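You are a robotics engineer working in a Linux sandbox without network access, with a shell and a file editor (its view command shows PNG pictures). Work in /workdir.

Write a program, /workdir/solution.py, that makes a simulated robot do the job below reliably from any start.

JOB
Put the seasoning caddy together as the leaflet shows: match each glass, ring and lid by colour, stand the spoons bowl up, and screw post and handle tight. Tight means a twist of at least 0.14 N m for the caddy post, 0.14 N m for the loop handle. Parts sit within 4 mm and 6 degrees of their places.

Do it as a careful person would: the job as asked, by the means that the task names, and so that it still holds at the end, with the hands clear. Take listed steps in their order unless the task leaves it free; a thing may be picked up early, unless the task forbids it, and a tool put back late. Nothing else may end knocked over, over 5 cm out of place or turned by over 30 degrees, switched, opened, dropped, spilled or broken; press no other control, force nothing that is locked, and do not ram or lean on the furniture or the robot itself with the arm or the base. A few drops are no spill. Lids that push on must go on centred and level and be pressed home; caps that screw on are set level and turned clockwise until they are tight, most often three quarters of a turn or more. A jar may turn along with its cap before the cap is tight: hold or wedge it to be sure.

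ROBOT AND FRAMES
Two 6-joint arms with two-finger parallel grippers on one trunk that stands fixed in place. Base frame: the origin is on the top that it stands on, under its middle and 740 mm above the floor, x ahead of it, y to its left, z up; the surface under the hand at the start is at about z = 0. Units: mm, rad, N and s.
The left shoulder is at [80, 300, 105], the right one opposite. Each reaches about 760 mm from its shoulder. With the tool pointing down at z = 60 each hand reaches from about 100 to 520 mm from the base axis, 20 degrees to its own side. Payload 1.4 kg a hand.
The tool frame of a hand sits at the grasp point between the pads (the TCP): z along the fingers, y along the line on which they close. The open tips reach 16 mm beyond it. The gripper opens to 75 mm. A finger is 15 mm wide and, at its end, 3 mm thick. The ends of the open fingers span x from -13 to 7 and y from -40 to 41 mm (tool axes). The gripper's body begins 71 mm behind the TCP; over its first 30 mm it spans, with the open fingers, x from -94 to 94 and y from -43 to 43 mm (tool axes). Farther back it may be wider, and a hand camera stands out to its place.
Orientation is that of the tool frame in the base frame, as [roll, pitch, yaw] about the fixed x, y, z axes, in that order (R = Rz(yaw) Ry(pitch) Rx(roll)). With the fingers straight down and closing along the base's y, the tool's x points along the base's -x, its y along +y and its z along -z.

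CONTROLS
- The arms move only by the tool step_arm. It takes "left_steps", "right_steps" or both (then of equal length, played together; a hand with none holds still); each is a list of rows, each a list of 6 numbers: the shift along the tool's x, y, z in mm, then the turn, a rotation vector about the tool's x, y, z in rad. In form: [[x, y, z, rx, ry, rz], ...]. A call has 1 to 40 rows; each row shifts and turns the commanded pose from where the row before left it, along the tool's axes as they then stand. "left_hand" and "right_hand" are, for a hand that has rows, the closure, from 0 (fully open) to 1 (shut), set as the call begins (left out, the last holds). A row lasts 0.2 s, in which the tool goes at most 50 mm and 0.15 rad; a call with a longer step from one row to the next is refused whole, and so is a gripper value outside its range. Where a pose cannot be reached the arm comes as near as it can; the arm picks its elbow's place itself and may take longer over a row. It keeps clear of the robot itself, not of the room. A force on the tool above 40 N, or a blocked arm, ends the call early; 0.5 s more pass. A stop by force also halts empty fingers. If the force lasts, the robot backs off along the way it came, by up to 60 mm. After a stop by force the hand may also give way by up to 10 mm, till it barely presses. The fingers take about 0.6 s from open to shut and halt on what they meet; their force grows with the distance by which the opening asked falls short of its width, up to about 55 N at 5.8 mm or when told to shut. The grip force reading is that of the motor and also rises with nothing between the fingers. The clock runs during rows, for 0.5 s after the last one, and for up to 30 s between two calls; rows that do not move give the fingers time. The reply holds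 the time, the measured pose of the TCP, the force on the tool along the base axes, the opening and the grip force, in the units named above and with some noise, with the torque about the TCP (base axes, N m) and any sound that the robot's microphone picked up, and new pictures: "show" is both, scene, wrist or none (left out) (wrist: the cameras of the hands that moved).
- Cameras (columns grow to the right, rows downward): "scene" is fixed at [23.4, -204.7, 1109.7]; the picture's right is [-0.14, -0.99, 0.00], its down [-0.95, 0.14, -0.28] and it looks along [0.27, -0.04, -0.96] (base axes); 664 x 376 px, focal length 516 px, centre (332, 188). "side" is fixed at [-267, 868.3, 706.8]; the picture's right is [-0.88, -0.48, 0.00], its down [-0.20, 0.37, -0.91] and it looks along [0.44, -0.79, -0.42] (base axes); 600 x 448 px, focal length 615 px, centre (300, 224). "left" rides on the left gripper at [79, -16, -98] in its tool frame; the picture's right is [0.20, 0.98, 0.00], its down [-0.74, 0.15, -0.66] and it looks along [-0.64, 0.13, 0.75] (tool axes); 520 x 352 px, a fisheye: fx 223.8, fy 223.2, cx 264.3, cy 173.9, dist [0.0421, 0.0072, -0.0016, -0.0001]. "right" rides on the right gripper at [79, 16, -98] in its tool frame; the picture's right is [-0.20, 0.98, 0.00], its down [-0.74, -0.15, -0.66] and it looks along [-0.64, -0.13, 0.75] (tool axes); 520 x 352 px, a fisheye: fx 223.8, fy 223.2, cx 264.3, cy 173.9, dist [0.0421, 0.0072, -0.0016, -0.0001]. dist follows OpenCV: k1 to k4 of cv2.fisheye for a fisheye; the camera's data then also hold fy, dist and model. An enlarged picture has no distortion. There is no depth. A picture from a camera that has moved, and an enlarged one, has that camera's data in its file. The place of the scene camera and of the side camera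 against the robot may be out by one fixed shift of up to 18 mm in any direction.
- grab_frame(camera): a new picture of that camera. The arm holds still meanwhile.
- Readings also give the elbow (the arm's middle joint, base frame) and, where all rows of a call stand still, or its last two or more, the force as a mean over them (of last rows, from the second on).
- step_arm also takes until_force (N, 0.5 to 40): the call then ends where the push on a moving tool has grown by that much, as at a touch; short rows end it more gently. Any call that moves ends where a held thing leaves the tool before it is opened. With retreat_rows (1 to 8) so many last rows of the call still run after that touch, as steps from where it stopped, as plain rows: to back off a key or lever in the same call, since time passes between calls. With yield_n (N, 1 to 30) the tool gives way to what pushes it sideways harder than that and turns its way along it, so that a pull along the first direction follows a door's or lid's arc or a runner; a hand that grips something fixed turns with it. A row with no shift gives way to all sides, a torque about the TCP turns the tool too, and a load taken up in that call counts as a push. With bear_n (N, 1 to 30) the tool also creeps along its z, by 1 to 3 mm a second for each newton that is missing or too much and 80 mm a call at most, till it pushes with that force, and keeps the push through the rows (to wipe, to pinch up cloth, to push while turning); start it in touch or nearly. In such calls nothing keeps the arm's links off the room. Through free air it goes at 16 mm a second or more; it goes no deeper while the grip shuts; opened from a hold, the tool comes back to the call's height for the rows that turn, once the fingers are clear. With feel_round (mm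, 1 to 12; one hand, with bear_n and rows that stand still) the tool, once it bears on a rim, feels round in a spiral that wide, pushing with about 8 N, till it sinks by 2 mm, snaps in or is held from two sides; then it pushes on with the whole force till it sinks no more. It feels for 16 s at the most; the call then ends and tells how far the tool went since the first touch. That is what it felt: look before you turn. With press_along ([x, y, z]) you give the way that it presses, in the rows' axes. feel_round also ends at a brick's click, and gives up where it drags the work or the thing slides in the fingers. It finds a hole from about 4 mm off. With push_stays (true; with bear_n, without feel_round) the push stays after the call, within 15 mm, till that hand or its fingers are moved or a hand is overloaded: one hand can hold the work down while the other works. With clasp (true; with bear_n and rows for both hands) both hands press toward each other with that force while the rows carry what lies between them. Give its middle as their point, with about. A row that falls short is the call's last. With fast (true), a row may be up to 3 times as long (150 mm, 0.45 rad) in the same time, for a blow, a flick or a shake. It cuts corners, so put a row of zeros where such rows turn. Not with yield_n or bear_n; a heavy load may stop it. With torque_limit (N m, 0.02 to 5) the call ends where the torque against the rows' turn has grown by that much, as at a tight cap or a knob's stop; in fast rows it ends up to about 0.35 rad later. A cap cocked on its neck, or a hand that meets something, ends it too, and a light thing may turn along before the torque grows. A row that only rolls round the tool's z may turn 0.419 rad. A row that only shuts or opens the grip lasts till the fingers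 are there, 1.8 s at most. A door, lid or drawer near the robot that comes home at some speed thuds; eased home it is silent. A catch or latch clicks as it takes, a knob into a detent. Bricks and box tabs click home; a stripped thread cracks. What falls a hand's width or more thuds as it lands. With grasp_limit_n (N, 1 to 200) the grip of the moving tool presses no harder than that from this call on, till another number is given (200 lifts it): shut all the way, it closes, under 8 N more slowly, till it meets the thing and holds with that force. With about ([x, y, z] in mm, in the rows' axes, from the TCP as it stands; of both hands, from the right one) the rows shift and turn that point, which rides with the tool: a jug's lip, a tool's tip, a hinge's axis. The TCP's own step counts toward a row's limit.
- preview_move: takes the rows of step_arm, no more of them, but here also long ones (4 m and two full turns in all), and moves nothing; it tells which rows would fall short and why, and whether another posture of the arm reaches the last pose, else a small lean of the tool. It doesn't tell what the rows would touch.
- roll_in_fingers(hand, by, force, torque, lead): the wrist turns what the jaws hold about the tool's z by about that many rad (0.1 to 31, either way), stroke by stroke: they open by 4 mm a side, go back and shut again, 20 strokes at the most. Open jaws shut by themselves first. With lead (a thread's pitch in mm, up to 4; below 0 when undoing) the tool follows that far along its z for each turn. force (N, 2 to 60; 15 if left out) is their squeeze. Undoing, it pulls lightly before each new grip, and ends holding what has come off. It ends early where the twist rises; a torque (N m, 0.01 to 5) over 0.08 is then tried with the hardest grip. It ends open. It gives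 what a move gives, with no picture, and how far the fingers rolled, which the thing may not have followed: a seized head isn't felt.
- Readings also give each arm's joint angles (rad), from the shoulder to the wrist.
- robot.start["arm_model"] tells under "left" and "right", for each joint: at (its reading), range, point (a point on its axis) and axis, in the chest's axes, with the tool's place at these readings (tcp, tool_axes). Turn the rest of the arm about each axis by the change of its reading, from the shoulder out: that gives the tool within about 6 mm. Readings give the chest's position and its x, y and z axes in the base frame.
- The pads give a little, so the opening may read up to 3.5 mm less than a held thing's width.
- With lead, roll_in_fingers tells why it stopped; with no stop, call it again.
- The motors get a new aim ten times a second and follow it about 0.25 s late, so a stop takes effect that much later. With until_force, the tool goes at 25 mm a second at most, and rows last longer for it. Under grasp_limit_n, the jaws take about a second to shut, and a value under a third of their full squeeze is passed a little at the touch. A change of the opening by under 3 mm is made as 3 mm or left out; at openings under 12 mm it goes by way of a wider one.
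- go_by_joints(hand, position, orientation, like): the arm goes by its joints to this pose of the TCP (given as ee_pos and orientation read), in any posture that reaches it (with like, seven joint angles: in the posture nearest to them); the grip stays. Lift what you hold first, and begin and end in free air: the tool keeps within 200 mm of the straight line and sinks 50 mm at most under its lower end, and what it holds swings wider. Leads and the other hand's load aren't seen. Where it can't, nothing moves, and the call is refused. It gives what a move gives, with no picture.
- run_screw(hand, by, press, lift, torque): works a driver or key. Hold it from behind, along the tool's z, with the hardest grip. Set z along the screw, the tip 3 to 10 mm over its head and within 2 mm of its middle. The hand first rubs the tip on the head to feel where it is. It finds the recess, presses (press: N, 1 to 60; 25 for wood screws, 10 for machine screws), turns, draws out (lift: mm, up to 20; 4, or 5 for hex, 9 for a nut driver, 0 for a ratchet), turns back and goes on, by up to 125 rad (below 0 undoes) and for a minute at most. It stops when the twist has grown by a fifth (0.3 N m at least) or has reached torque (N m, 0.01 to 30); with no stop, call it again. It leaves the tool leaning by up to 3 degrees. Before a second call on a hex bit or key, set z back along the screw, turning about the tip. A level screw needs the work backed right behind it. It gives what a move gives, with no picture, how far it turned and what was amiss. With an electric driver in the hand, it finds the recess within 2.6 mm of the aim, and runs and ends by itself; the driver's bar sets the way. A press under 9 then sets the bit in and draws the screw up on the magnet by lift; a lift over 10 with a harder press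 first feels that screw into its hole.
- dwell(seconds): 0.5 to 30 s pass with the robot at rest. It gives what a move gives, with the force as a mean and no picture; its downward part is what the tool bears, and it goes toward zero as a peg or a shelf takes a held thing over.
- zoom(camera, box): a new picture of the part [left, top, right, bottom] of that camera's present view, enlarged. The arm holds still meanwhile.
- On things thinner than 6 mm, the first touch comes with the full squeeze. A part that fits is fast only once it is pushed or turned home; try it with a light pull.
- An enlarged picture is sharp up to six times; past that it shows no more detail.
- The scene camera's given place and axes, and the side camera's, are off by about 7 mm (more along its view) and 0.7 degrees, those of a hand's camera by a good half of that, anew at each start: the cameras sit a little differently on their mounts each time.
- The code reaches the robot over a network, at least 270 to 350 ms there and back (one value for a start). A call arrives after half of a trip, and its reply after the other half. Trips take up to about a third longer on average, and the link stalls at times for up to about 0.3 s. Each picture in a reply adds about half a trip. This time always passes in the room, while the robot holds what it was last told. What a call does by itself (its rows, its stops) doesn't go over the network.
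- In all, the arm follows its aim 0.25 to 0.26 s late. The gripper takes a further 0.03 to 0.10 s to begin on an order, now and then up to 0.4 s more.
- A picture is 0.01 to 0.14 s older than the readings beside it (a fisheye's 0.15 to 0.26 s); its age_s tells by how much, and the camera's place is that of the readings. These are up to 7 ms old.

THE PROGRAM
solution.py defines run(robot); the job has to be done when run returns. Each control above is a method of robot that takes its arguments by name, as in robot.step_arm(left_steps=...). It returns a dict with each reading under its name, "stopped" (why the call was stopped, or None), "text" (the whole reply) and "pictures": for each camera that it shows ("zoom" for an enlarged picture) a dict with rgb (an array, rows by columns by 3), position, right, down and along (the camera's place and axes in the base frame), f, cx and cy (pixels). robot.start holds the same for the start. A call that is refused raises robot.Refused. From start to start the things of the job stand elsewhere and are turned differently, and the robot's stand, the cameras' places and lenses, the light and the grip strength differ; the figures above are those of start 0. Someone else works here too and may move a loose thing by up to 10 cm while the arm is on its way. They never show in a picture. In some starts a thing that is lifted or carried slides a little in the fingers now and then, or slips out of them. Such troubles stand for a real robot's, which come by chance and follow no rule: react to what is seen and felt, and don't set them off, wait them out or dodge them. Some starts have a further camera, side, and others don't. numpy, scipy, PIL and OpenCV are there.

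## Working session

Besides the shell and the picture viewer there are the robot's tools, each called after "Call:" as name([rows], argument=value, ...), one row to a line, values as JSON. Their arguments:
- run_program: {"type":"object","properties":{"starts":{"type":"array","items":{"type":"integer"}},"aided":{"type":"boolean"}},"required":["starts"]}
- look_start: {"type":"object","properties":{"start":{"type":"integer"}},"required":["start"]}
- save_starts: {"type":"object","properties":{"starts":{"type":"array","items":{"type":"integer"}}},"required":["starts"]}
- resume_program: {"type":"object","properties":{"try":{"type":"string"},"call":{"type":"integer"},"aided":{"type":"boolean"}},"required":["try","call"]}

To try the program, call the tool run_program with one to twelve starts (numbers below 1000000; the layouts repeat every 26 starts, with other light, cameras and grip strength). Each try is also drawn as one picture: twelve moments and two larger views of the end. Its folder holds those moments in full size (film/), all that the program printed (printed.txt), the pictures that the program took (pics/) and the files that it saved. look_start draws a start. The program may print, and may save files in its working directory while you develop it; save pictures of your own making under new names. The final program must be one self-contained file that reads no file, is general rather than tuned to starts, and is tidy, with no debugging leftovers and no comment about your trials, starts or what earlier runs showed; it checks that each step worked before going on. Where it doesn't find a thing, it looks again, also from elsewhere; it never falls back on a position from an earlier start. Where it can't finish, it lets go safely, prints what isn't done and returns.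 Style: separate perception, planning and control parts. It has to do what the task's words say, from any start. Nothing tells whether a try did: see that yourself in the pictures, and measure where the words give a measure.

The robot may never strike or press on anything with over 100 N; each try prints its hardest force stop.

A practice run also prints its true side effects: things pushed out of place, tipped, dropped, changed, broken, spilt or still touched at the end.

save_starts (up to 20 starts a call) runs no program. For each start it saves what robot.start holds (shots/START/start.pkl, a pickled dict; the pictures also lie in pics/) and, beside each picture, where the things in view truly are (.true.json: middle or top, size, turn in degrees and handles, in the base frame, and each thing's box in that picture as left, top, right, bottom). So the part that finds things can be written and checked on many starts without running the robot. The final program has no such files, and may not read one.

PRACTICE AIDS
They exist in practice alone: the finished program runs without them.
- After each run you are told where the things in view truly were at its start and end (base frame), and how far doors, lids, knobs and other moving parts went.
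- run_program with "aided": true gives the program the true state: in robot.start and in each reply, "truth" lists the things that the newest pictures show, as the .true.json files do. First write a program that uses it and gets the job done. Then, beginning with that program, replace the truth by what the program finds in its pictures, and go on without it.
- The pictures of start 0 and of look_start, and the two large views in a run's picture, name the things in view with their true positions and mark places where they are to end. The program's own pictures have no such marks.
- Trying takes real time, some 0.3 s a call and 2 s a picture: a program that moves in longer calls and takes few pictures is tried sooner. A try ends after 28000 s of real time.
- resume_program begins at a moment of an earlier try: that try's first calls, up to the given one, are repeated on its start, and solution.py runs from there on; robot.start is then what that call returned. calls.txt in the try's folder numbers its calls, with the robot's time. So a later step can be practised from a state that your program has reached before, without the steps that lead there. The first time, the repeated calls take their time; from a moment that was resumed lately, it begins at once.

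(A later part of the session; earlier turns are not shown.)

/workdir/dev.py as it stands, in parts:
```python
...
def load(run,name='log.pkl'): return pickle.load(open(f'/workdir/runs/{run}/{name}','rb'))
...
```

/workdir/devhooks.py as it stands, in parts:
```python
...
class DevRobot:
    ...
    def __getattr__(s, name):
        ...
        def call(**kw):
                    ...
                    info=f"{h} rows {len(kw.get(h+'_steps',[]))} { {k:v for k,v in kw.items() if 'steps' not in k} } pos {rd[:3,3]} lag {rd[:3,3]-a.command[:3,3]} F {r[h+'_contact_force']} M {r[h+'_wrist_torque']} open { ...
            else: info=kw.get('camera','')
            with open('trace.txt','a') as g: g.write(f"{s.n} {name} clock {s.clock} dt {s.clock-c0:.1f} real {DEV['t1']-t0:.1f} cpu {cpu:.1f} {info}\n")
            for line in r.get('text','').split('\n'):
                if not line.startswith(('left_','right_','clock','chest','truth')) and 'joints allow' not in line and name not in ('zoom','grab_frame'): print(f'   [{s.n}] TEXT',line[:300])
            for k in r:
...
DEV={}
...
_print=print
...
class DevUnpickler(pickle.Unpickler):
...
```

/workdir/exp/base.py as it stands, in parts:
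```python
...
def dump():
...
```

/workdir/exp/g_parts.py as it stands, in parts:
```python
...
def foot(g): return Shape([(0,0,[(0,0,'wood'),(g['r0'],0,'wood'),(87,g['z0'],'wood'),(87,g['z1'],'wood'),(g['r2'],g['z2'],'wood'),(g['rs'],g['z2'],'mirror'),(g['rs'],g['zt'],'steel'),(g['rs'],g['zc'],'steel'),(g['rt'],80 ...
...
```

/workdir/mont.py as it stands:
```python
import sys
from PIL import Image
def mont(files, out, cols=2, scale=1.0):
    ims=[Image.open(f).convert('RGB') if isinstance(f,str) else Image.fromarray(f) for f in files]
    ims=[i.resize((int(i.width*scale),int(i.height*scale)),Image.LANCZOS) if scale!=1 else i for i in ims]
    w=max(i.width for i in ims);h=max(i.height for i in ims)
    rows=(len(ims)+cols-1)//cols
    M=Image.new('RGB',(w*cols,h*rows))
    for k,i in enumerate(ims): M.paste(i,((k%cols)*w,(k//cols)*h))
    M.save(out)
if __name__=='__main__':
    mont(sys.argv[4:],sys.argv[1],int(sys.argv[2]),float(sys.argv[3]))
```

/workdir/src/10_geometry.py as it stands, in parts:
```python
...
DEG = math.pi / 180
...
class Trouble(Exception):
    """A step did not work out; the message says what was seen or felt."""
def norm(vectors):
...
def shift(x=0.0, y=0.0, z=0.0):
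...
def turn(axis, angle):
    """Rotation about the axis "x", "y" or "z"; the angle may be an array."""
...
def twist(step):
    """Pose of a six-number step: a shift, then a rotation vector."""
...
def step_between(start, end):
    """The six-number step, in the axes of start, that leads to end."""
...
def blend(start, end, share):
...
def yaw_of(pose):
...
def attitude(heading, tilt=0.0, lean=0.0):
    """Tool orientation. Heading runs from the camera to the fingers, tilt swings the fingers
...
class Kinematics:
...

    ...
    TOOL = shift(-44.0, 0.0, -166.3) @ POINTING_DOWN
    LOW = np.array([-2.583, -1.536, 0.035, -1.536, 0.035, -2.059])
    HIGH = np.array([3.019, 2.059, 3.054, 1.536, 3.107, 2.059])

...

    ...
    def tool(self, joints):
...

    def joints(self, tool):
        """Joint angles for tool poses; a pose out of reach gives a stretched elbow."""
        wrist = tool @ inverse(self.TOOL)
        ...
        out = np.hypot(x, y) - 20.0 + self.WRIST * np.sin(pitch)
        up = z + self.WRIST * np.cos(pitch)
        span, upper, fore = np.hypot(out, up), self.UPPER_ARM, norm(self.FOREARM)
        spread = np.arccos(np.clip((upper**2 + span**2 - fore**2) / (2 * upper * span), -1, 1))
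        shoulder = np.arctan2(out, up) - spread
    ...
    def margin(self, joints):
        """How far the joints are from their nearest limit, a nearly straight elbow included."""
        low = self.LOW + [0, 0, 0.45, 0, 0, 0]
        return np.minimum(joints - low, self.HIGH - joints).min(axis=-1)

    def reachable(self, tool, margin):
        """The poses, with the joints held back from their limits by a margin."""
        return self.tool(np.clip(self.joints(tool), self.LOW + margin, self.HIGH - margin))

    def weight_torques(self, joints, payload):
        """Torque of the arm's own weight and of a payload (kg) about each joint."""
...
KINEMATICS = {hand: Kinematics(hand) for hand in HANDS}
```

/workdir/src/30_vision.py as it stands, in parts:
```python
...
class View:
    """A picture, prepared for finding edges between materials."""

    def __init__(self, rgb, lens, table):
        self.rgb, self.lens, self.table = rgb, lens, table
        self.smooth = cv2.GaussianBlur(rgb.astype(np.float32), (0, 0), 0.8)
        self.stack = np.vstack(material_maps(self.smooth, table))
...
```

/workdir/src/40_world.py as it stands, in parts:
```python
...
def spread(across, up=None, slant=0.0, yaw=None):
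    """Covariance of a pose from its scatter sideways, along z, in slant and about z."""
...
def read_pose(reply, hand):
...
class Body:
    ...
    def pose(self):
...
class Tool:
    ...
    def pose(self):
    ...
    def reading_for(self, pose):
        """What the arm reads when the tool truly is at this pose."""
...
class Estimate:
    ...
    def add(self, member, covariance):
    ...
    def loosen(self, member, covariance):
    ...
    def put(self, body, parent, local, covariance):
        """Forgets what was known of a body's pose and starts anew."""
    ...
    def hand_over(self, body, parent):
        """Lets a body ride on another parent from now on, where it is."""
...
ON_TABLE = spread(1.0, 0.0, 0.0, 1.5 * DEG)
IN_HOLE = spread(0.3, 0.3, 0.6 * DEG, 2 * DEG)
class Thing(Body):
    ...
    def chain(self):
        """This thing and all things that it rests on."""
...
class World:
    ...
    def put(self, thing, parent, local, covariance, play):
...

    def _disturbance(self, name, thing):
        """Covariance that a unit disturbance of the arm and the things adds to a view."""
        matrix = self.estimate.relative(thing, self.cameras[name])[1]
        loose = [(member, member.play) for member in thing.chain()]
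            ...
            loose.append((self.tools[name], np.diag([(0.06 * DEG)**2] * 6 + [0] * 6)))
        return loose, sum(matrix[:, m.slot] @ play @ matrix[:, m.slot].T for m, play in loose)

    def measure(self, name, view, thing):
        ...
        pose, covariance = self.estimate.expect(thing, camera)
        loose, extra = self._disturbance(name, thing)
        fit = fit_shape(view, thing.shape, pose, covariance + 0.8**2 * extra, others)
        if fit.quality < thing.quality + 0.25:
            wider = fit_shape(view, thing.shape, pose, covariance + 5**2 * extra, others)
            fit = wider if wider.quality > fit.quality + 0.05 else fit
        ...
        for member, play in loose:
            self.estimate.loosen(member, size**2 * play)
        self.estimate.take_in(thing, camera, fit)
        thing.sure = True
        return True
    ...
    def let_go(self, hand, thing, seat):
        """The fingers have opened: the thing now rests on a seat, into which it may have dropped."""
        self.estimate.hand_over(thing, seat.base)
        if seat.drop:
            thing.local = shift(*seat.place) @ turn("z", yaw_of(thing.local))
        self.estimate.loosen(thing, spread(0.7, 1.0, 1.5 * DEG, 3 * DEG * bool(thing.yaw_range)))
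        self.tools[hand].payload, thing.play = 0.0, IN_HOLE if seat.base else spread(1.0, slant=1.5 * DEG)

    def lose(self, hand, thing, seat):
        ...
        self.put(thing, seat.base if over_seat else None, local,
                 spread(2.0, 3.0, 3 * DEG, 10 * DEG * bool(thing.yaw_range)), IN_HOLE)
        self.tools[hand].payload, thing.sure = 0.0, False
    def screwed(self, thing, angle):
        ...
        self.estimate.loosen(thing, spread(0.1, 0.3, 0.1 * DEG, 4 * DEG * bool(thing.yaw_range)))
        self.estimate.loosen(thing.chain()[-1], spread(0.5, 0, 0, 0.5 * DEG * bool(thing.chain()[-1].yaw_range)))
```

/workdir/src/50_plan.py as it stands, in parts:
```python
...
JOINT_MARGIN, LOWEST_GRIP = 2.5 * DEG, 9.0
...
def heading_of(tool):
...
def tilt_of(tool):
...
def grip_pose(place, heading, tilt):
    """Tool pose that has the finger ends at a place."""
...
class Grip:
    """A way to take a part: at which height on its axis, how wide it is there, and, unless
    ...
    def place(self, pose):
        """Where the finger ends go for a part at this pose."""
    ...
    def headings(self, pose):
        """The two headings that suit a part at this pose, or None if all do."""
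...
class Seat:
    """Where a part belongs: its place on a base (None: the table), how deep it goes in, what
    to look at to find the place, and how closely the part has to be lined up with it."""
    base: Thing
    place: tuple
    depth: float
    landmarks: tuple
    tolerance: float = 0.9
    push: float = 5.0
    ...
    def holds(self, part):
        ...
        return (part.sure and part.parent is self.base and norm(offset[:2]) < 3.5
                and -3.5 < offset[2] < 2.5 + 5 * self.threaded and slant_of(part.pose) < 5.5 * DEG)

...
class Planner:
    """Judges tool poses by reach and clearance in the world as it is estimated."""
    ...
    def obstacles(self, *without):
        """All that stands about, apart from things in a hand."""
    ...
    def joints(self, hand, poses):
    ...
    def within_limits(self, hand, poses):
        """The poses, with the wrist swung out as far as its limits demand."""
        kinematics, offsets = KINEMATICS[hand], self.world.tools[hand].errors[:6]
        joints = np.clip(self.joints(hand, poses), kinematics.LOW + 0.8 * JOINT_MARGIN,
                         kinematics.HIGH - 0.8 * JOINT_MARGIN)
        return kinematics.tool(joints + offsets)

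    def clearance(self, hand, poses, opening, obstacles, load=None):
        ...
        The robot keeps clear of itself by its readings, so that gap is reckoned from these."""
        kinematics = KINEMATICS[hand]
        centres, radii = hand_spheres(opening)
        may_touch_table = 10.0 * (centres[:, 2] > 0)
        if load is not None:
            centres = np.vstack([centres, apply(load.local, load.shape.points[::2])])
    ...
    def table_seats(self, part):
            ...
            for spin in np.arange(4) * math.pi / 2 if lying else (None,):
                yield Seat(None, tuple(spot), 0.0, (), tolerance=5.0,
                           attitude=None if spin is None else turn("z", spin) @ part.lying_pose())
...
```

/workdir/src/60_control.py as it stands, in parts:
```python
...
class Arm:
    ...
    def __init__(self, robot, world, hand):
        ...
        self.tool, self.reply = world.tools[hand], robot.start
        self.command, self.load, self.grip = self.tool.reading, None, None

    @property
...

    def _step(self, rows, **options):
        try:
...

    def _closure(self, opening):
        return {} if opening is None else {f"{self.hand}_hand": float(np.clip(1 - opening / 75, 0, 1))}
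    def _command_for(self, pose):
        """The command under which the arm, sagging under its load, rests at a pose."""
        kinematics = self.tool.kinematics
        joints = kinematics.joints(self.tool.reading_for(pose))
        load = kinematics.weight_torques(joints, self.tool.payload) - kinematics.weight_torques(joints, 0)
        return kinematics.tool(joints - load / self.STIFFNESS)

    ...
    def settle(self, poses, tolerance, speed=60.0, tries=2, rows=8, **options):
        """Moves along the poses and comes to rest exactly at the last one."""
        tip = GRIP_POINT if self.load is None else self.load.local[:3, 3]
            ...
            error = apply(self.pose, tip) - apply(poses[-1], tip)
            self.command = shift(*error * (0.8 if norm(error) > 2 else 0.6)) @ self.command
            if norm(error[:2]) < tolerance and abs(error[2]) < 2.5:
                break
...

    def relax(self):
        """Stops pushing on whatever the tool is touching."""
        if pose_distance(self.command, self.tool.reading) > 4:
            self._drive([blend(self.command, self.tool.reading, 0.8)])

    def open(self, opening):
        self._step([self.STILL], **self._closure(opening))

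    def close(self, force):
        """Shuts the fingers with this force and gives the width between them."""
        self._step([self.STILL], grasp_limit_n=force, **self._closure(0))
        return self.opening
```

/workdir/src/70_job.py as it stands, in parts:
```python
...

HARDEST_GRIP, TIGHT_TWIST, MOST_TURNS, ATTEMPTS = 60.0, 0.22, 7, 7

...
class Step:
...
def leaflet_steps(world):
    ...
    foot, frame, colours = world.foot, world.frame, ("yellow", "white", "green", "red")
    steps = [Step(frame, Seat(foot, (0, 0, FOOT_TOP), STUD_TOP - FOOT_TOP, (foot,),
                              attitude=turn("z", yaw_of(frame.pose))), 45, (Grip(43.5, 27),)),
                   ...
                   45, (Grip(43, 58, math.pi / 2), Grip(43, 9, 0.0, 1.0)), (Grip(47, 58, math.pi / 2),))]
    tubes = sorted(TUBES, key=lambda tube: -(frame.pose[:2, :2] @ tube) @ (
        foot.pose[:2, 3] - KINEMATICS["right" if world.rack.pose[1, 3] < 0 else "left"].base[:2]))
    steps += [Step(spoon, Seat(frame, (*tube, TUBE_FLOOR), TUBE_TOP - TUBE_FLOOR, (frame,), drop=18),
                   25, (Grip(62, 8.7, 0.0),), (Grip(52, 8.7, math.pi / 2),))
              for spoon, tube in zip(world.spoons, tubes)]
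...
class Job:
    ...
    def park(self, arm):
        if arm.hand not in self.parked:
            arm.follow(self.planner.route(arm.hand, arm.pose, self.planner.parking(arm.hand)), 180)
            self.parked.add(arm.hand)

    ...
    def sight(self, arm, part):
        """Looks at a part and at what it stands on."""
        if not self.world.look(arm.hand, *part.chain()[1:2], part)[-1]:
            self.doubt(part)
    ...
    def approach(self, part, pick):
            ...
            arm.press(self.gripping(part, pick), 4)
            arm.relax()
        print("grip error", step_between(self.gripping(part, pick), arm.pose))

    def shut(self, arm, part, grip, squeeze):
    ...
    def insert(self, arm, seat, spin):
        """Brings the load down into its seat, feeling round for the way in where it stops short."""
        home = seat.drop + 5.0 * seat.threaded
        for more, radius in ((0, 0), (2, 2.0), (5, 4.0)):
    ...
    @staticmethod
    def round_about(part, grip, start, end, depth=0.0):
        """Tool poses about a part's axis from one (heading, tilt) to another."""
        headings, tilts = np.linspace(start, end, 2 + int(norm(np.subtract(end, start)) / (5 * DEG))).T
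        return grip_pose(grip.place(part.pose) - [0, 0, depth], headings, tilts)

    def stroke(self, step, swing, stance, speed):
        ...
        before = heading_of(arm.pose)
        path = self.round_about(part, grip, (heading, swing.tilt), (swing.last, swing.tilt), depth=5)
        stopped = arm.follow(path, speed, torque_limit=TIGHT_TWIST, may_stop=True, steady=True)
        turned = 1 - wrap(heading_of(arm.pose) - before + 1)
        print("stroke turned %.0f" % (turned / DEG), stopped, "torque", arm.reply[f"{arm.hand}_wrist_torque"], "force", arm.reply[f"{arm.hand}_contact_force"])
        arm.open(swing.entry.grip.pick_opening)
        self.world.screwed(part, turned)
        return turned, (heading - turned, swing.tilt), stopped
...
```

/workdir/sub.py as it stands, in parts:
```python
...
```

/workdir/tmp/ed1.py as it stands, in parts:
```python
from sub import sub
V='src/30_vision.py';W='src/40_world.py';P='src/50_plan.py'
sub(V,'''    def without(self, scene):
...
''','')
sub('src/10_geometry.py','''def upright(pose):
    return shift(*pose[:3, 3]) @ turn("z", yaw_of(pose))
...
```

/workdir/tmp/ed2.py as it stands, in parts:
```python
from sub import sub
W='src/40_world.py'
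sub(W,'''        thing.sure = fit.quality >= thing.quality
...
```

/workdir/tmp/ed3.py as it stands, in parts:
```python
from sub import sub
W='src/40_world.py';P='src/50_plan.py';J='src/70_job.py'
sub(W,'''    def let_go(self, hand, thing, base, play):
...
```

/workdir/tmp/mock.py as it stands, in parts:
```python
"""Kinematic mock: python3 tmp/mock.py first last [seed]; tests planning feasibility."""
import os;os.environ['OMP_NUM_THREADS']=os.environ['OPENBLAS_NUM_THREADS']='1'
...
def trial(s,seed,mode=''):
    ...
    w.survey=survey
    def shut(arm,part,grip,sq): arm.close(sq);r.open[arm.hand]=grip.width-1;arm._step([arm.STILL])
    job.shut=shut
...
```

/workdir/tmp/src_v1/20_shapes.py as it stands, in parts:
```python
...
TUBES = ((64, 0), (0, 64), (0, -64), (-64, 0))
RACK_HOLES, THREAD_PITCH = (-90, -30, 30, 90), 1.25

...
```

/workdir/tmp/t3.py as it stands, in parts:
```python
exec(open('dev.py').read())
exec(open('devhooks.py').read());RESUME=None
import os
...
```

```bash
cd /workdir; head -c 1500 runs/019_start8/calls.txt; ls runs/019_start8 | grep -v "^v0" | head -40; cat dev.py | head -40
```

```text
1 6.8 s step_arm
2 7.1 s zoom
3 14.4 s step_arm
4 14.7 s zoom
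5 15.5 s grab_frame
6 16.1 s zoom
7 16.7 s zoom
8 17.4 s zoom
9 17.9 s zoom
10 31.8 s step_arm
11 32.1 s zoom
12 36.4 s step_arm
13 39.2 s step_arm
14 39.5 s zoom
15 42.1 s step_arm
16 43.7 s step_arm
17 45.8 s step_arm
18 46.2 s zoom
19 51.6 s step_arm
20 52.1 s zoom
21 56.1 s step_arm
22 58.9 s step_arm
23 59.3 s zoom
24 61.9 s step_arm
25 62.3 s zoom
26 67.7 s step_arm
27 71.5 s step_arm
28 71.9 s zoom
29 73.6 s step_arm
30 74.9 s step_arm
31 76.6 s step_arm
32 77.0 s zoom
33 85.0 s step_arm
34 89.9 s step_arm
35 90.2 s zoom
36 94.5 s step_arm
37 94.9 s zoom
38 98.4 s step_arm
39 99.4 s step_arm
40 101.1 s step_arm
41 103.2 s step_arm
42 103.5 s zoom
43 111.2 s step_arm
44 111.5 s zoom
45 115.4 s step_arm
46 118.0 s step_arm
47 118.4 s zoom
48 122.0 s step_arm
49 124.7 s step_arm
50 125.1 s zoom
51 127.8 s step_arm
52 128.1 s zoom
53 129.9 s step_arm
54 131.2 s step_arm
55 133.3 s step_arm
56 134.6 s step_arm
57 136.0 s step_arm
58 144.2 s step_arm
59 144.6 s grab_frame
60 145.1 s zoom
61 145.7 s zoom
62 146.2 s zoom
63 146.8 s zoom
64 154.5 s step_arm
65 154.8 s zoom
66 159.0 s step_arm
67 159.4 s zoom
68 162.9 s step_arm
69 164.9 s step_arm
70 168.2 s step_arm
71 169.4 s step_arm
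72 175.1 s step_arm
73 176.3 s step_arm
74 176.8 s zoom
75 182.1 s step_arm
76 183.4 s step_arm
77 189.1 s step_arm
78 190.4 s step_arm
79 190.8 s zoom
80 196.2 s step_arm
81 197.5 s step_arm
82 203.3 s step_arm
83 204.6 s step_arm
84calls.txt
cases.pkl
ck_0009.pkl
ck_0032.pkl
ck_0063.pkl
ck_0121.pkl
ck_0141.pkl
ck_0164.pkl
ck_0190.pkl
ck_0211.pkl
ck_0239.pkl
ck_0262.pkl
ck_0284.pkl
ck_0304.pkl
ck_0363.pkl
ck_0462.pkl
ck_0484.pkl
ck_0522.pkl
ck_0552.pkl
ck_0573.pkl
film
film.png
log.txt
pics
printed.txt
solution.py
trace.txt
import pickle,glob,time,sys,json
from mont import mont
def loadsrc(g,upto='99'):
    for f in sorted(glob.glob('/workdir/src/*.py')):
        if f.split('/')[-1][:2]<=upto: exec(compile(open(f).read(),f,'exec'),g)
def load(run,name='log.pkl'): return pickle.load(open(f'/workdir/runs/{run}/{name}','rb'))
loadsrc(globals())
np.set_printoptions(precision=2, suppress=True, linewidth=170)
def truth(r,name): return [t for t in r['truth'] if name in t['name']]
def overlay(view,items,scene=(),scale=1,flip=False):
    im=cv2.resize(view.rgb,None,fx=scale,fy=scale,interpolation=cv2.INTER_CUBIC)
    for shape,pose in items:
        e=visible_edges(view.lens,shape,pose,[s for s in scene if s[0] is not shape])
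        if not len(e.points): continue
        o,w=match_edges(view,e,1.3)
        for p,ww,oo in zip(e.pixels,w,o): cv2.circle(im,tuple((p*scale*16-8).astype(int)),12,(255,0,255) if ww>.06 and abs(oo)<1.2 else (0,0,0),-1,cv2.LINE_AA,4)
    return im[::-1,::-1].copy() if flip else im
def mkview(p): return View(p['rgb'],Lens.of(p),table_tone(p['rgb']))
from scipy.spatial import cKDTree
def bundle(items,make,g,free,rounds=5,tol=2.5):
    """items: dicts view,pose,prior(cov),exp(pose),scene,arg"""
    for rd in range(rounds):
        acc={};ng=len(free);H=np.eye(ng)*.05;B=np.zeros(ng);back=[];res=[];t=max(1.3,tol*.75**rd)
        for it in items:
            v=it['view'];sh=make(g,it.get('arg'));e=visible_edges(v.lens,sh,it['pose'],it['scene'],3)
            s,w=match_edges(v,e,t);J=np.c_[edge_motion(v.lens,e,it['pose']),np.ones(len(s))];G=[]
            def disp(sh2):
                e2=visible_edges(v.lens,sh2,it['pose'],it['scene'],1.)
                d,j=cKDTree(np.c_[e2.pixels,e2.normals*6]).query(np.c_[e.pixels,e.normals*6])
                return np.where(d<2.5,((e2.pixels[j]-e.pixels)*(e.normals+e2.normals[j])/2).sum(1),np.nan)
            d0=disp(sh)
            for k in free: G.append((disp(make({**g,k:g[k]+.15},it.get('arg')))-d0)/.15)
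            G=np.array(G).T;ok=np.isfinite(G).all(1);G=np.nan_to_num(G)
            w=w*ok/(1+(s/(.7*t))**2)/.5**2/4
            P=np.zeros((7,7));P[:6,:6]=np.linalg.inv(it['prior']);P[6,6]=1/.2**2
            a=acc.setdefault(it.get('group',id(it)),[P,0,-P@np.r_[step_between(it['exp'],it['pose']),0]])
            a[0]=a[0]+J.T@(J*w[:,None]);a[1]=a[1]+J.T@(G*w[:,None]);a[2]=a[2]+J.T@(w*s);H+=G.T@(G*w[:,None]);B+=G.T@(w*s);res.append(s[w>.03])
        for a in acc.values(): a[0]=np.linalg.inv(a[0]);H-=a[1].T@a[0]@a[1];B-=a[1].T@a[0]@a[2]
        back=[acc[it.get('group',id(it))] for it in items]
        d=np.linalg.solve(H,B);g={**g,**{k:g[k]+x for k,x in zip(free,d)}}
```

```bash
cd /workdir; cat > tmp/a.py <<'E'
exec(open('dev.py').read())
C=pickle.load(open('runs/019_start8/cases.pkl','rb'))
for c in C:
    if c['n'] in (52,) and c['name']=='post':
        k=KINEMATICS['left'];r=c['reading'];print(r[:3,3],heading_of(r)/DEG,tilt_of(r)/DEG)
        for dz in (0,20,40,50,58,64):
            p=shift(z=dz)@r;q=k.joints(p);print(dz,q,k.margin(q),pose_distance(k.tool(q),p))
E
python3 tmp/a.py; grep "^pick" runs/019_start8/log.txt | head -3; cat tmp/mock1.txt | cut -c1-700
```

```text
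[ 367.39 -117.38  111.53] -54.77383861013358 28.392729829035225
0 [ 0.93  0.72  0.93  1.    1.55 -0.02] 0.44702573117620603 1.7169011118597777e-13
20 [ 0.93  0.75  0.8   1.1   1.55 -0.02] 0.3197726961841155 1.9553906564864953e-13
40 [ 0.93  0.8   0.63  1.22  1.55 -0.02] 0.14349148844037485 2.127046397434521e-13
50 [ 0.93  0.85  0.49  1.31  1.55 -0.02] 0.008150115306691519 1.9213651833566878e-13
58 [ 0.93  0.96  0.24  1.45  1.55 -0.02] -0.2448289921398269 0.4322210452973807
64 [ 0.93  0.95  0.24  1.46  1.55 -0.02] -0.2448289921398269 3.902591181454768
pick ring frame right Grip(height=43.5, width=27, direction=None, penalty=0.0) 40 25 7.5
pick post left Grip(height=32, width=22, direction=None, penalty=0.0) -1 30 3.9
pick yellow glass right Grip(height=58, width=54, direction=None, penalty=0.0) 71 20 3.5
0 1 OK t988 rf:r25 g9 | p:l35 g11 | yg:l25 g15 | wg:r20 g14 | gg:r15 g16 | rg:r10 g9 | yl:r15 g12 | wl:r15 g12 | gl:r15 g11 | rl:r20 g11 | lh:l40 g23 | s1:r15 g3 | s2:r15 g2 | s3:r35 g5 | s4:r60 g5
1 1 OK t994 rf:r25 g9 | p:l25 g11 | yg:l25 g15 | wg:r20 g14 | gg:r15 g15 | rg:r5 g13 | yl:r20 g11 | wl:r15 g12 | gl:r5 g12 | rl:r15 g12 | lh:l30 g23 | s1:r20 g1 | s2:r10 g3 | s3:r35 g5 | s4:r30 g5
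```

```bash
cd /workdir; cat > tmp/e1.py <<'E'
from sub import sub
g='src/10_geometry.py'
sub(g,'''    def joints(self, tool):
        """Joint angles for tool poses; a pose out of reach gives a stretched elbow."""''','''    def joints(self, tool, longest=515.0):
        """Joint angles for tool poses. A wrist farther from the shoulder than longest is drawn in."""''')
sub(g,'''        up = z + self.WRIST * np.cos(pitch)
        span,''','''        up = z + self.WRIST * np.cos(pitch)
        out, up = np.array([out, up]) * np.minimum(1, longest / np.hypot(out, up))
        span,''')
sub(g,'''        low = self.LOW + [0, 0, 0.45, 0, 0, 0]
        return np.minimum(joints - low, self.HIGH - joints).min(axis=-1)

    def reachable(self, tool, margin):
        """The poses, with the joints held back from their limits by a margin."""
        return self.tool(np.clip(self.joints(tool), self.LOW + margin, self.HIGH - margin))
''','''        return np.minimum(joints - self.LOW, self.HIGH - joints).min(axis=-1)

    def limited(self, tool, margin):
        """Joint angles for tool poses, held back from their limits by a margin."""
        return np.clip(self.joints(tool, 508.0 - 50 * margin), self.LOW + margin, self.HIGH - margin)
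''')
sub(g,"LOW = np.array([-2.583, -1.536, 0.035,","LOW = np.array([-2.583, -1.536, 0.59,")
sub(g,'"""How far the joints are from their nearest limit, a nearly straight elbow included."""','"""How far the joints are from their nearest limit; the elbow\'s keeps it from straightening."""')
p='src/50_plan.py'
sub(p,'''        kinematics, offsets = KINEMATICS[hand], self.world.tools[hand].errors[:6]
        joints = np.clip(self.joints(hand, poses), kinematics.LOW + 0.8 * JOINT_MARGIN,
                         kinematics.HIGH - 0.8 * JOINT_MARGIN)
        return kinematics.tool(joints + offsets)
''','''        kinematics = KINEMATICS[hand]
        joints = kinematics.limited(kinematics.tool(self.joints(hand, poses)), 0.8 * JOINT_MARGIN)
        return kinematics.tool(joints + self.world.tools[hand].errors[:6])
''')
sub(p,'''"""The poses, with the wrist swung out as far as its limits demand."""''','''"""The poses, with the wrist swung out and drawn in as far as the limits demand."""''')
E
PYTHONPATH=$PYTHONPATH:. python3 tmp/e1.py; python3 - <<'E'
exec(open('/workdir/dev.py').read())
k=KINEMATICS['left']
for L in (515,508,508-50*.0087,508-50*.035,505):
    print(L,k.joints(shift(900,300,200)@attitude(0.,.6),L))
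E
cat tmp/mock1.txt | cut -c1-700 | tail -n +3
```

```text
515 [-0.    1.09  0.38  1.08  1.57  0.  ]
508 [-0.    0.98  0.6   0.96  1.57  0.  ]
507.565 [-0.    0.98  0.61  0.96  1.57  0.  ]
506.25 [-0.    0.96  0.63  0.94  1.57  0.  ]
505 [-0.    0.95  0.66  0.93  1.57  0.  ]
2 1 FAIL t874 rf:l20 g9 | p:l20 g10 | yg:r45 g14 | wg:r20 g14 | gg:r20 g32 ['Trouble: no clear way for the right arm.'] at [168.17 -53.01 237.81] | rg:r30 g8 | yl:l-15 g9 | wl:r15 g10 | gl:r20 g7 | rl:r20 g8 | lh:l25 g22 | s1:r25 g20 ['Trouble: no clear way for the right arm.'] at [ 484.86 -318.06  282.64] | s2:r40 g1 | s3:r30 g3 | s4: g99 ['Trouble: no hand can bring the spoon 4 to its place.'] at [ 490.89 -316.01    5.  ]
3 1 FAIL t934 rf:l20 g9 | p:l20 g11 | yg:l20 g14 | wg:r20 g15 | gg:r20 g29 ['Trouble: no clear way for the right arm.'] at [ 290.31 -122.64  237.92] | rg:r35 g4 | yl:l15 g10 | wl:r20 g8 | gl:l35 g4 | rl:r20 g7 | lh:l30 g22 | s1:r20 g2 | s2:r40 g-0 | s3:r35 g5 | s4:r30 g5
```

```bash
cd /workdir; pkill -f mock.py; cat > tmp/e2.py <<'E'
import sys;sys.path.insert(0,'/workdir')
from sub import sub
v='src/30_vision.py'
sub(v,'''    """A picture, prepared for finding edges between materials."""

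    def __init__(self, rgb, lens, table):
        self.rgb, self.lens, self.table = rgb, lens, table
''','''    """A picture, prepared for finding edges between materials. settled holds whatever has been
    brought up to date with it."""

    def __init__(self, rgb, lens, table):
        self.rgb, self.lens, self.table, self.settled = rgb, lens, table, set()
''')
w='src/40_world.py'
sub(w,'''    def _disturbance(self, name, thing):
        """Covariance that a unit disturbance of the arm and the things adds to a view."""
''','''    def _disturbance(self, name, view, thing):
        """What may have shifted since it was last seen, each with its play, and the covariance
        that a disturbance of that size adds to the view of a thing."""
''')
sub(w,'''        return loose, sum(matrix''','''        loose = [(member, play) for member, play in loose if member not in view.settled]
        return loose, sum(matrix''')
sub(w,"self._disturbance(name, thing)","self._disturbance(name, view, thing)")
sub(w,"        if fit.quality < thing.quality + 0.25:\n","        if loose and fit.quality < thing.quality + 0.25:\n")
sub(w,'''            self.estimate.loosen(member, size**2 * play)
''','''            self.estimate.loosen(member, size**2 * play)
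            view.settled.add(member)
''')
sub(w,'''        """The fingers have opened: the thing now rests on a seat, into which it may have dropped."""
        self.estimate.hand_over(thing, seat.base)
        if seat.drop:
            thing.local = shift(*seat.place) @ turn("z", yaw_of(thing.local))
        self.estimate.loosen(thing, spread(0.7, 1.0, 1.5 * DEG, 3 * DEG * bool(thing.yaw_range)))
        self.tools[hand].payload, thing.play = 0.0, IN_HOLE if seat.base else spread(1.0, slant=1.5 * DEG)
''','''        """The fingers have opened: the thing is expected to have settled into its seat."""
        self.estimate.hand_over(thing, seat.base)
        if seat.base is None:
            thing.play = spread(1.0, slant=1.5 * DEG)
            self.estimate.loosen(thing, thing.play)
        else:
            proud = np.clip(thing.local[2, 3] - seat.place[2], 0, THREAD_START) * seat.threaded
            self.put(thing, seat.base, shift(*seat.place) @ shift(z=proud) @ turn("z", yaw_of(thing.local)),
                     2 * seat.play, seat.play)
        self.tools[hand].payload = 0.0
''')
sub(w,'''                 spread(2.0, 3.0, 3 * DEG, 10 * DEG * bool(thing.yaw_range)), IN_HOLE)''','''                 spread(2.0, 3.0, 3 * DEG, 10 * DEG * bool(thing.yaw_range)), seat.play)''')
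sub(w,'''        self.estimate.loosen(thing.chain()[-1], spread(0.5, 0, 0, 0.5 * DEG * bool(thing.chain()[-1].yaw_range)))''',
'''        self.estimate.loosen(self.foot, spread(0.5, 0))
        self.estimate.loosen(self.frame, spread(0, yaw=0.5 * DEG))''')
sub('src/20_shapes.py',"RACK_HOLES, THREAD_PITCH = (-90, -30, 30, 90), 1.25","RACK_HOLES, THREAD_PITCH, THREAD_START = (-90, -30, 30, 90), 1.25, 5.0")
p='src/50_plan.py'
sub(p,'''    """Where a part belongs: its place on a base (None: the table), how deep it goes in, what
    to look at to find the place, and how closely the part has to be lined up with it."""
    base: Thing
    place: tuple
    depth: float
    landmarks: tuple
''','''    """Where a part belongs: its place on a base (None: the table), how deep it goes in, its play
    there, what to look at to find the place, and how closely the part has to be lined up with it.
    It is pushed home with a force or let go for the last of the way, the drop."""
    base: Thing
    place: tuple
    depth: float
    play: np.ndarray
    landmarks: tuple
''')
sub(p,"and -3.5 < offset[2] < 2.5 + 5 * self.threaded and","and -4.0 < offset[2] < 2.5 + THREAD_START * self.threaded\n                and")
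sub(p,"Seat(None, tuple(spot), 0.0, (), tolerance=5.0,","Seat(None, tuple(spot), 0.0, ON_TABLE, (), tolerance=5.0,")
c='src/60_control.py'
s=open(c).read()
a=s.index('    def _step(self');b=s.index('    def _closure')
s=s[:a]+'''    def _step(self, rows, command, **options):
        """Plays rows that end at this command; gives the reason if they were cut short."""
        try:
            self.reply = self.robot.step_arm(**{f"{self.hand}_steps": rows}, **options)
        except self.robot.Refused as refusal:
            raise Trouble(f"a move of the {self.hand} arm was refused: {refusal}") from refusal
        self.tool.reading = read_pose(self.reply, self.hand)
        self.world.openings[self.hand] = self.opening
        stopped = self.reply["stopped"] or ("out of reach" in self.reply["text"] and "out of reach")
        self.command = self.tool.reading if stopped else command
        return stopped

    def _drive(self, commands, may_stop=False, **options):
        """Sends the rows that lead through these commands; tells whether a touch or twist that
        was asked for stopped them. Any other stop is trouble."""
        longest = np.array([48.0, 0.145]) * (3 if options.get("fast") else 1)
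        kinematics, path = self.tool.kinematics, [self.command]
        for command in commands:
            start = path[-1]
            step = step_between(start, kinematics.tool(kinematics.limited(command, 0.5 * DEG)))
            count = max(1, math.ceil((norm(step.reshape(2, 3)) / longest).max()))
            path += [start @ twist(step * (k + 1) / count) for k in range(count)]
        for first in range(0, len(path) - 1, 40):
            pairs = list(zip(path[first:first + 40], path[first + 1:]))
            rows = [step_between(*pair).round(5).tolist() for pair in pairs]
            stopped = self._step(rows, pairs[-1][1], **options)
            if stopped and "on the row's line" in self.reply["text"]:
                passed = [blend(*pair, share) for pair in pairs for share in np.linspace(0, 1, 9)]
                self.command = min(passed, key=lambda pose: pose_distance(pose, self.tool.reading))
            if stopped and not (may_stop and "asked" in stopped):
                raise Trouble(f"the {self.hand} arm was stopped: {stopped}")
            if stopped:
                return True
        return False

'''+s[b:]
open(c,'w').write(s)
sub(c,'''        """The command under which the arm, sagging under its load, rests at a pose."""
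        kinematics = self.tool.kinematics
        joints = kinematics.joints(self.tool.reading_for(pose))
        load = kinematics.weight_torques(joints, self.tool.payload) - kinematics.weight_torques(joints, 0)
''','''        """The command under which the springy arm rests at a pose, carrying its load and bearing
        down as it is to."""
        kinematics, weight = self.tool.kinematics, self.tool.payload - self.bearing / 9.81
        joints = kinematics.joints(self.tool.reading_for(pose))
        load = kinematics.weight_torques(joints, weight) - kinematics.weight_torques(joints, 0)
''')
sub(c,"        self.command, self.load, self.grip = self.tool.reading, None, None\n","        self.command, self.load, self.grip, self.bearing = self.tool.reading, None, None, 0.0\n")
sub(c,'''        """Moves along the poses and comes to rest exactly at the last one."""''','''        """Moves along the poses and comes to rest exactly at the last one. Where the arm rests
        tells what it is really aiming at."""''')
sub(c,"            self.command = shift(*error * (0.8 if norm(error) > 2 else 0.6)) @ self.command\n",
"            self.command = blend(self.command, self._command_for(self.pose), 0.8 if norm(error) > 2 else 0.6)\n")
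sub(c,'''    def relax(self):
        """Stops pushing on whatever the tool is touching."""
''','''    def bear_down(self, pose, force):
        """Leans on what the fingers hold at this pose with about this force, until relax."""
        self.bearing = force
        self.follow([pose], 80.0)

    def relax(self):
        """Stops pushing on whatever the tool is touching."""
        self.bearing = 0.0
''')
sub(c,"            self._drive([blend(self.command, self.tool.reading, 0.8)])","            self._drive([blend(self.command, self.tool.reading, share) for share in (0.5, 0.9)])")
sub(c,"self._step([self.STILL], **self._closure(opening))","self._step([self.STILL], self.command, **self._closure(opening))")
sub(c,"self._step([self.STILL], grasp_limit_n=force,","self._step([self.STILL], self.command, grasp_limit_n=force,")
j='src/70_job.py'
s=open(j).read()
a=s.index('    steps = [Step(frame');b=s.index('    tubes = sorted')
s=s[:a]+'''    caddy = (frame, foot)
    steps = [Step(frame, Seat(foot, (0, 0, FOOT_TOP), STUD_TOP - FOOT_TOP, spread(0.2, 0, 0, 2 * DEG), (foot,),
                              attitude=turn("z", yaw_of(frame.pose))), 45, (Grip(43.5, 27),)),
             Step(world.post, Seat(foot, (0, 0, FOOT_TOP + HUB_TOP), 12, spread(0.2, 0.6, 0.3 * DEG, 0), caddy,
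                                   threaded=True), 45, (Grip(32, 22),))]
    steps += [Step(world.glasses[colour], Seat(frame, (*RINGS[colour], 0), RING_TOP, spread(0.6, 0), caddy, 1.2),
                   35, (Grip(58, 54),)) for colour in colours]
    steps += [Step(world.lids[colour], Seat(world.glasses[colour], (0, 0, GLASS_TOP - PLUG_DEPTH), PLUG_DEPTH,
                                            spread(0.3, 0.6, 0.6 * DEG, 0), (*caddy, world.glasses[colour]), push=10),
                   30, (Grip(22, 19),)) for colour in colours]
    steps += [Step(world.handle, Seat(world.post, (0, 0, POST_SHOULDER), 12, spread(0.2, 0.6, 0.6 * DEG, 3 * DEG),
                                      (*caddy, world.post), threaded=True),
                   45, (Grip(43, 58, math.pi / 2), Grip(43, 9, 0.0, 1.0)), (Grip(47, 58, math.pi / 2),))]
'''+s[b:]
open(j,'w').write(s)
sub(j,"TUBE_TOP - TUBE_FLOOR, (frame,), drop=18),","TUBE_TOP - TUBE_FLOOR,\n                               spread(0.4, 0.4, 1.2 * DEG, 8 * DEG), caddy, drop=18),")
sub(j,"self.world.look(arm.hand, *part.chain()[1:2], part)[-1]","self.world.look(arm.hand, *part.chain()[::-1])[-1]")
sub(j,"seat.drop + 5.0 * seat.threaded","seat.drop + THREAD_START * seat.threaded")
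sub(j,'''        path = self.round_about(part, grip, (heading, swing.tilt), (swing.last, swing.tilt), depth=5)
''','''        path = self.round_about(part, grip, (heading, swing.tilt), (swing.last, swing.tilt))
        weight = 9.81 * sum(thing.mass for thing in self.world.things if self.world.foot in thing.chain())
        arm.bear_down(path[0], max(3.0, STEADYING_FORCE - weight))
        print("bearing", arm.reply[f"{arm.hand}_contact_force"], arm.reply[f"{arm.hand}_wrist_torque"])
''')
sub(j,'''        arm.open(swing.entry.grip.pick_opening)
''','''        arm.relax()
        arm.open(swing.entry.grip.pick_opening)
''')
sub(j,"def round_about(part, grip, start, end, depth=0.0):","def round_about(part, grip, start, end):")
sub(j,"grip.place(part.pose) - [0, 0, depth], headings","grip.place(part.pose), headings")
sub(j,"HARDEST_GRIP, TIGHT_TWIST, MOST_TURNS, ATTEMPTS = 60.0, 0.22, 7, 7","HARDEST_GRIP, STEADYING_FORCE, TIGHT_TWIST, MOST_TURNS, ATTEMPTS = 60.0, 15.0, 0.22, 7, 7")
sub(j,"            arm.follow(self.planner.route(arm.hand, arm.pose, self.planner.parking(arm.hand)), 180)\n","            arm.settle(self.planner.route(arm.hand, arm.pose, self.planner.parking(arm.hand)), 10.0, 180, rows=4)\n")
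sub('tmp/mock.py',"arm._step([arm.STILL])","arm._step([arm.STILL],arm.command)")
sub('devhooks.py',"            else: info=kw.get('camera','')\n","""            else: info=kw.get('camera','')
            if name=='step_arm':
                with open('steps.pkl','ab') as g: pickle.dump(dict(n=s.n,hand=h,kw=kw,before=a.command,payload=a.tool.payload,bearing=a.bearing,reply={k:v for k,v in r.items() if k not in('pictures','truth')}),g)
""")
E
python3 tmp/e2.py; cat > tmp/b.py <<'E'
import sys;sys.argv=['x','[]','[]'];exec(open('tmp/mock.py').read())
_route=Planner.route
def route(self,hand,start,end,load=None,wanted=25.):
    try: return _route(self,hand,start,end,load,wanted)
    except Trouble:
        if load is None or 'seen'+load.name in G: raise
        G.add('seen'+load.name);obstacles,opening=self.obstacles(),self.world.openings[hand]
        _print('FAIL',load.name,hand,[(p[:3,3],heading_of(p)/DEG,tilt_of(p)/DEG,self.joints(hand,p)) for p in (start,end)],self.clearance(hand,np.array([start,end]),opening,obstacles,load),'foot',self.world.foot.pose[:2,3])
        for height in np.arange(min(start[2,3],end[2,3]),340,40):
            for radius in ((0,800),(0,330),(230,800),(0,240)):
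                poses,along=self._sweep(hand,start,end,height,radius);poses[1:-1]=self.within_limits(hand,poses[1:-1])
                gap=self.clearance(hand,poses,opening,obstacles,load);k=gap.argmin()
                _print(' h%.0f'%height,radius,'tip %.0f'%(np.arccos((poses[1:]@load.local)[:,2,2].min())/DEG),'gap %.0f at'%gap[k],poses[k,:3,3].round(),'%.0f/%.0f'%(along[k],along[-1]))
        raise
G=set();Planner.route=route
trial(3,1)
E
python3 tmp/b.py | cut -c1-600
```

```text
FAIL green glass right [(array([ 244.22, -158.14,  114.05]), np.float64(37.59604682471403), np.float64(20.00187328147225), array([ 0.67, -0.29,  2.19,  0.95,  1.6 ,  0.03])), (array([413.31,  40.88, 135.92]), np.float64(37.5970619678346), np.float64(20.00121079451649), array([0.79, 0.86, 0.63, 1.35, 1.64, 0.14]))] [40.   13.06] foot [381.61   6.47]
 h114 (0, 800) tip 0 gap -10 at [343. -53. 126.] 147/265
 h114 (0, 330) tip 0 gap -9 at [382.  11. 136.] 231/275
 h114 (230, 800) tip 0 gap -10 at [343. -53. 126.] 147/265
 h114 (0, 240) tip 0 gap -9 at [381.  10. 136.] 266/310
 h154 (0, 800) tip 0 gap -8 at [390.   8. 154.] 264/322
 h154 (0, 330) tip 0 gap -11 at [375.   4. 154.] 259/331
 h154 (230, 800) tip 0 gap -8 at [390.   8. 154.] 264/322
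 h154 (0, 240) tip 0 gap -11 at [374.   3. 154.] 291/364
 h194 (0, 800) tip 0 gap -4 at [399.  27. 166.] 358/402
 h194 (0, 330) tip 0 gap -7 at [382.  11. 174.] 311/385
 h194 (230, 800) tip 0 gap -4 at [399.  27. 166.] 358/402
 h194 (0, 240) tip 0 gap -10 at [381.  10. 171.] 343/418
 h234 (0, 800) tip 5 gap -3 at [399.  27. 165.] 438/482
 h234 (0, 330) tip 0 gap -4 at [375.   4. 188.] 349/437
 h234 (230, 800) tip 5 gap -3 at [399.  27. 165.] 438/482
 h234 (0, 240) tip 0 gap -3 at [384.  12. 177.] 392/465
 h274 (0, 800) tip 13 gap -4 at [399.  27. 165.] 518/562
 h274 (0, 330) tip 7 gap -4 at [398.  26. 167.] 452/496
 h274 (230, 800) tip 13 gap -4 at [399.  27. 165.] 518/562
 h274 (0, 240) tip 5 gap -4 at [374.   3. 189.] 430/518
 h314 (0, 800) tip 21 gap -4 at [399.  27. 166.] 597/642
 h314 (0, 330) tip 21 gap -5 at [398.  26. 167.] 516/560
 h314 (230, 800) tip 21 gap -4 at [399.  27. 166.] 597/642
 h314 (0, 240) tip 17 gap -5 at [398.  26. 167.] 532/577
FAIL spoon 1 right [(array([ 307.1, -431.5,  122.7]), np.float64(-75.88720103706399), np.float64(25.000195350118346), array([-0.39, -0.11,  2.01,  1.02,  1.95,  0.9 ])), (array([456.4 ,  -0.2 , 146.17]), np.float64(70.00000000002856), np.float64(25.000189058316884), array([ 0.63,  0.84,  0.63,  1.35,  1.36, -0.54]))] [16.   17.48] foot [381.61   6.47]
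 h123 (0, 800) tip 0 gap 1 at [ 348. -405.  126.] 133/1096
 h123 (0, 330) tip 0 gap -6 at [397. -45. 146.] 1168/1243
 h123 (230, 800) tip 0 gap 1 at [ 348. -405.  126.] 133/1096
 h123 (0, 240) tip 0 gap -6 at [409. -36. 146.] 1312/1371
 h163 (0, 800) tip 0 gap 4 at [ 350. -404.  163.] 180/1152
 h163 (0, 330) tip 0 gap -5 at [410. -35. 163.] 1224/1299
 h163 (230, 800) tip 0 gap 4 at [ 350. -404.  163.] 180/1152
 h163 (0, 240) tip 0 gap -5 at [410. -35. 163.] 1344/1419
 h203 (0, 800) tip 0 gap 0 at [440. -12. 175.] 1188/1232
 h203 (0, 330) tip 0 gap -4 at [421. -27. 183.] 1280/1354
 h203 (230, 800) tip 0 gap 0 at [440. -12. 175.] 1188/1232
 h203 (0, 240) tip 0 gap -5 at [421. -27. 181.] 1382/1456
 h243 (0, 800) tip 2 gap 0 at [440. -12. 175.] 1268/1312
 h243 (0, 330) tip 0 gap 0 at [439. -13. 176.] 1360/1405
 h243 (230, 800) tip 2 gap 0 at [440. -12. 175.] 1268/1312
 h243 (0, 240) tip 1 gap -1 at [422. -26. 187.] 1423/1498
 h283 (0, 800) tip 11 gap 0 at [439. -12. 175.] 1347/1392
 h283 (0, 330) tip 11 gap 1 at [439. -13. 177.] 1419/1463
 h283 (230, 800) tip 11 gap 0 at [439. -12. 175.] 1347/1392
 h283 (0, 240) tip 11 gap 0 at [439. -13. 176.] 1504/1548
 h323 (0, 800) tip 27 gap 0 at [440. -12. 175.] 1428/1472
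 h323 (0, 330) tip 27 gap 2 at [438. -13. 177.] 1483/1527
 h323 (230, 800) tip 27 gap 0 at [440. -12. 175.] 1428/1472
 h323 (0, 240) tip 24 gap 1 at [439. -13. 177.] 1560/1605
3 1 FAIL t968 rf:l20 g9 | p:l20 g11 | yg:l20 g14 | wg:r20 g15 | gg:r20 g29 ['Trouble: no clear way for the right arm.'] at [ 290.36 -122.62  237.92] | rg:r35 g4 | yl:l15 g10 | wl:r20 g8 | gl:l35 g4 | rl:r20 g7 | lh:l30 g27 | s1:r25 g1 ['Trouble: no clear way for the right arm.'] at [445.6    7.71  19.  ] | s2:r40 g-0 | s3:r35 g5 | s4:r30 g5
```

```bash
cd /workdir; cat > tmp/ck.py <<'E'
import os;os.environ['OMP_NUM_THREADS']=os.environ['OPENBLAS_NUM_THREADS']='1'
exec(open('dev.py').read())
_p=print
exec(open('devhooks.py').read());print=_p
def loadck(f):
    DEV.clear();DEV['robot']=None;g=open(f,'rb');n,DEV['start0']=pickle.load(g);DEV['job']=DevUnpickler(g).load();return DEV['job']
E
cat > tmp/a.py <<'E'
exec(open('tmp/ck.py').read())
job=loadck(sorted(glob.glob('runs/019_start1/ck_*.pkl'))[-1]);w=job.world;P=job.planner
part=w.lids['green'];print(part.pose[:3,3],w.tools['right'].errors[:6]/DEG,[(t.name,t.pose[:2,3].round()) for t in w.things if t.parent is None and norm(t.pose[:2,3]-part.pose[:2,3])<260])
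g=Grip(22,19);src=g.place(part.pose);hs=P.headings('right',src);print(hs/DEG)
poses=grip_pose(src,hs[None],P.TILTS[:,None])
c=P.stances('right',src,hs,g.pick_opening,(0,20,45,65),P.obstacles(part),[(part.shape,part.pose)])
for t,row,ps in zip(P.TILTS,c,poses):
    if -50<t/DEG<50:
        r=P.reach('right',ps)/DEG;g1=P.clearance('right',ps,41,[]);g2=P.clearance('right',ps,41,P.obstacles(part))
        print('%4.0f'%(t/DEG),' '.join('  R' if a<2.5 else 'b%2.0f'%max(-9,b) if b<1 else 'o%2.0f'%max(-9,d) if d<1 else '%3.0f'%e for a,b,d,e in zip(r,g1,g2,row)))
E
python3 tmp/a.py
```

```text
[ 106.69 -431.89   -0.  ] [ 1.09 -0.53 -0.09 -5.73 -1.43 -1.16] [('green lid', array([ 107., -432.]))]
[-180.51 -170.51 -160.51 -150.51 -140.51 -130.51 -120.51 -110.51 -100.51  -90.51  -80.51  -70.51  -60.51  -50.51  -40.51  -30.51  -20.51  -10.51   -0.51    9.49   19.49   29.49   39.49]
 -45 b-9 b-9 b-8 b-8 b-7 b-3 inf inf inf   R   R   R   R   R inf o-5 o-9 inf inf inf b-7 b-9 b-9
 -40 b-9 b-9 b-9 b-9 b-9 b-6 b-0 inf inf inf inf inf inf inf inf o-1 o-9 inf b 1 b-4 b-6 b-9 b-9
 -35 b-9 b-9 b-9 b-9 b-9 b-9 b-4 inf inf inf inf inf inf inf b-0 b-1 b-1 b 0 b-2 b-5 b-9 b-9 b-9
 -30 b-9 b-9 b-9 b-9 b-9 b-9 b-7 b-0 inf inf inf inf inf inf b-3 b-4 b-4 b-3 b-5 b-5 b-9 b-9 b-9
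 -25 b-9 b-9 b-9 b-9 b-9 b-9 b-9 b-3 inf inf inf inf inf inf b-4 b-7 b-7 b-7 b-8 b-9 b-9 b-9 b-9
 -20 b-9 b-9 b-9 b-9 b-9 b-9 b-9 b-5 inf inf inf inf inf inf b-5 b-9 b-9 b-9 b-9 b-9 b-9 b-9 b-9
 -15 b-9 b-9 b-9 b-9 b-9 b-9 b-9 b-7 b 0 inf inf inf inf inf b-6 b-9 b-9 b-9 b-9 b-9 b-9 b-9 b-9
 -10 b-9 b-9 b-9 b-9 b-9 b-9 b-9 b-9 b-1 b-6 b-6 b-1 b-8 b-6 b-6 b-9 b-9 b-9 b-9 b-9 b-9 b-9 b-9
  -5 b-9 b-9 b-9 b-9 b-9 b-9 b-9 b-9 b-9 b-9 b-9 b-9 b-9 b-9 b-9 b-9 b-9 b-9 b-9 b-9 b-9 b-9 b-9
   0 b-9 b-9 b-9 b-9 b-9 b-9 b-9 b-9 b-9 b-9 b-9 b-9 b-9 b-9 b-9 b-9 b-9 b-9 b-9 b-9 b-9 b-9 b-9
   5 b-9 b-9 b-9 b-9 b-9 b-9 b-9 b-9 b-9 b-9 b-9 b-9 b-9 b-9 b-9 b-9 b-9 b-9 b-9 b-9 b-9 b-9 b-9
  10 b-9 b-9 b-9 b-9 b-9 b-9 b-9 b-9 b-9 b-9 b-9 b-9 b-9 b-9 b-9 b-9 b-9 b-9 b-9 b-9 b-9 b-9 b-9
  15 b-9 b-9 b-9 b-9 b-9 b-9 b-9 b-9 b-9 b-9 b-9 b-9 b-9 b-9 b-9 b-9 b-9 b-9 b-9 b-9 b-9 b-9 b-9
  20   R b-9 b-9 b-9 b-9 b-9 b-9 b-9 b-9 b-9 b-9 b-9 b-9 b-9 b-9 b-9 b-9 b-9 b-9 b-9 b-9 b-9   R
  25   R   R b-9 b-9 b-9 b-9 b-9 b-9 b-9 b-9 b-9 b-9 b-9 b-9 b-9 b-9 b-9 b-9 b-9 b-9 b-9 b-9   R
  30   R   R b-9 b-9 b-9 b-9 b-9 b-9 b-9 b-9 b-9 b-9 b-9 b-9 b-9 b-9 b-9 b-9 b-9 b-9 b-9   R   R
  35   R   R   R b-9 b-9 b-9 b-9 b-9 b-9 b-9 b-9 b-9 b-9 b-9 b-9 b-9 b-9 b-9 b-9 b-9   R   R   R
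  40   R   R   R   R b-9 b-9 b-9 b-9 b-9 b-9 b-9 b-9 b-9 b-9 b-9 b-9 b-9 b-9 b-9   R   R   R   R
  45   R   R   R   R   R b-9 b-9 b-9 b-9 b-9 b-9 b-9 b-9 b-9 b-9 b-9 b-9 b-9   R   R   R   R   R
```

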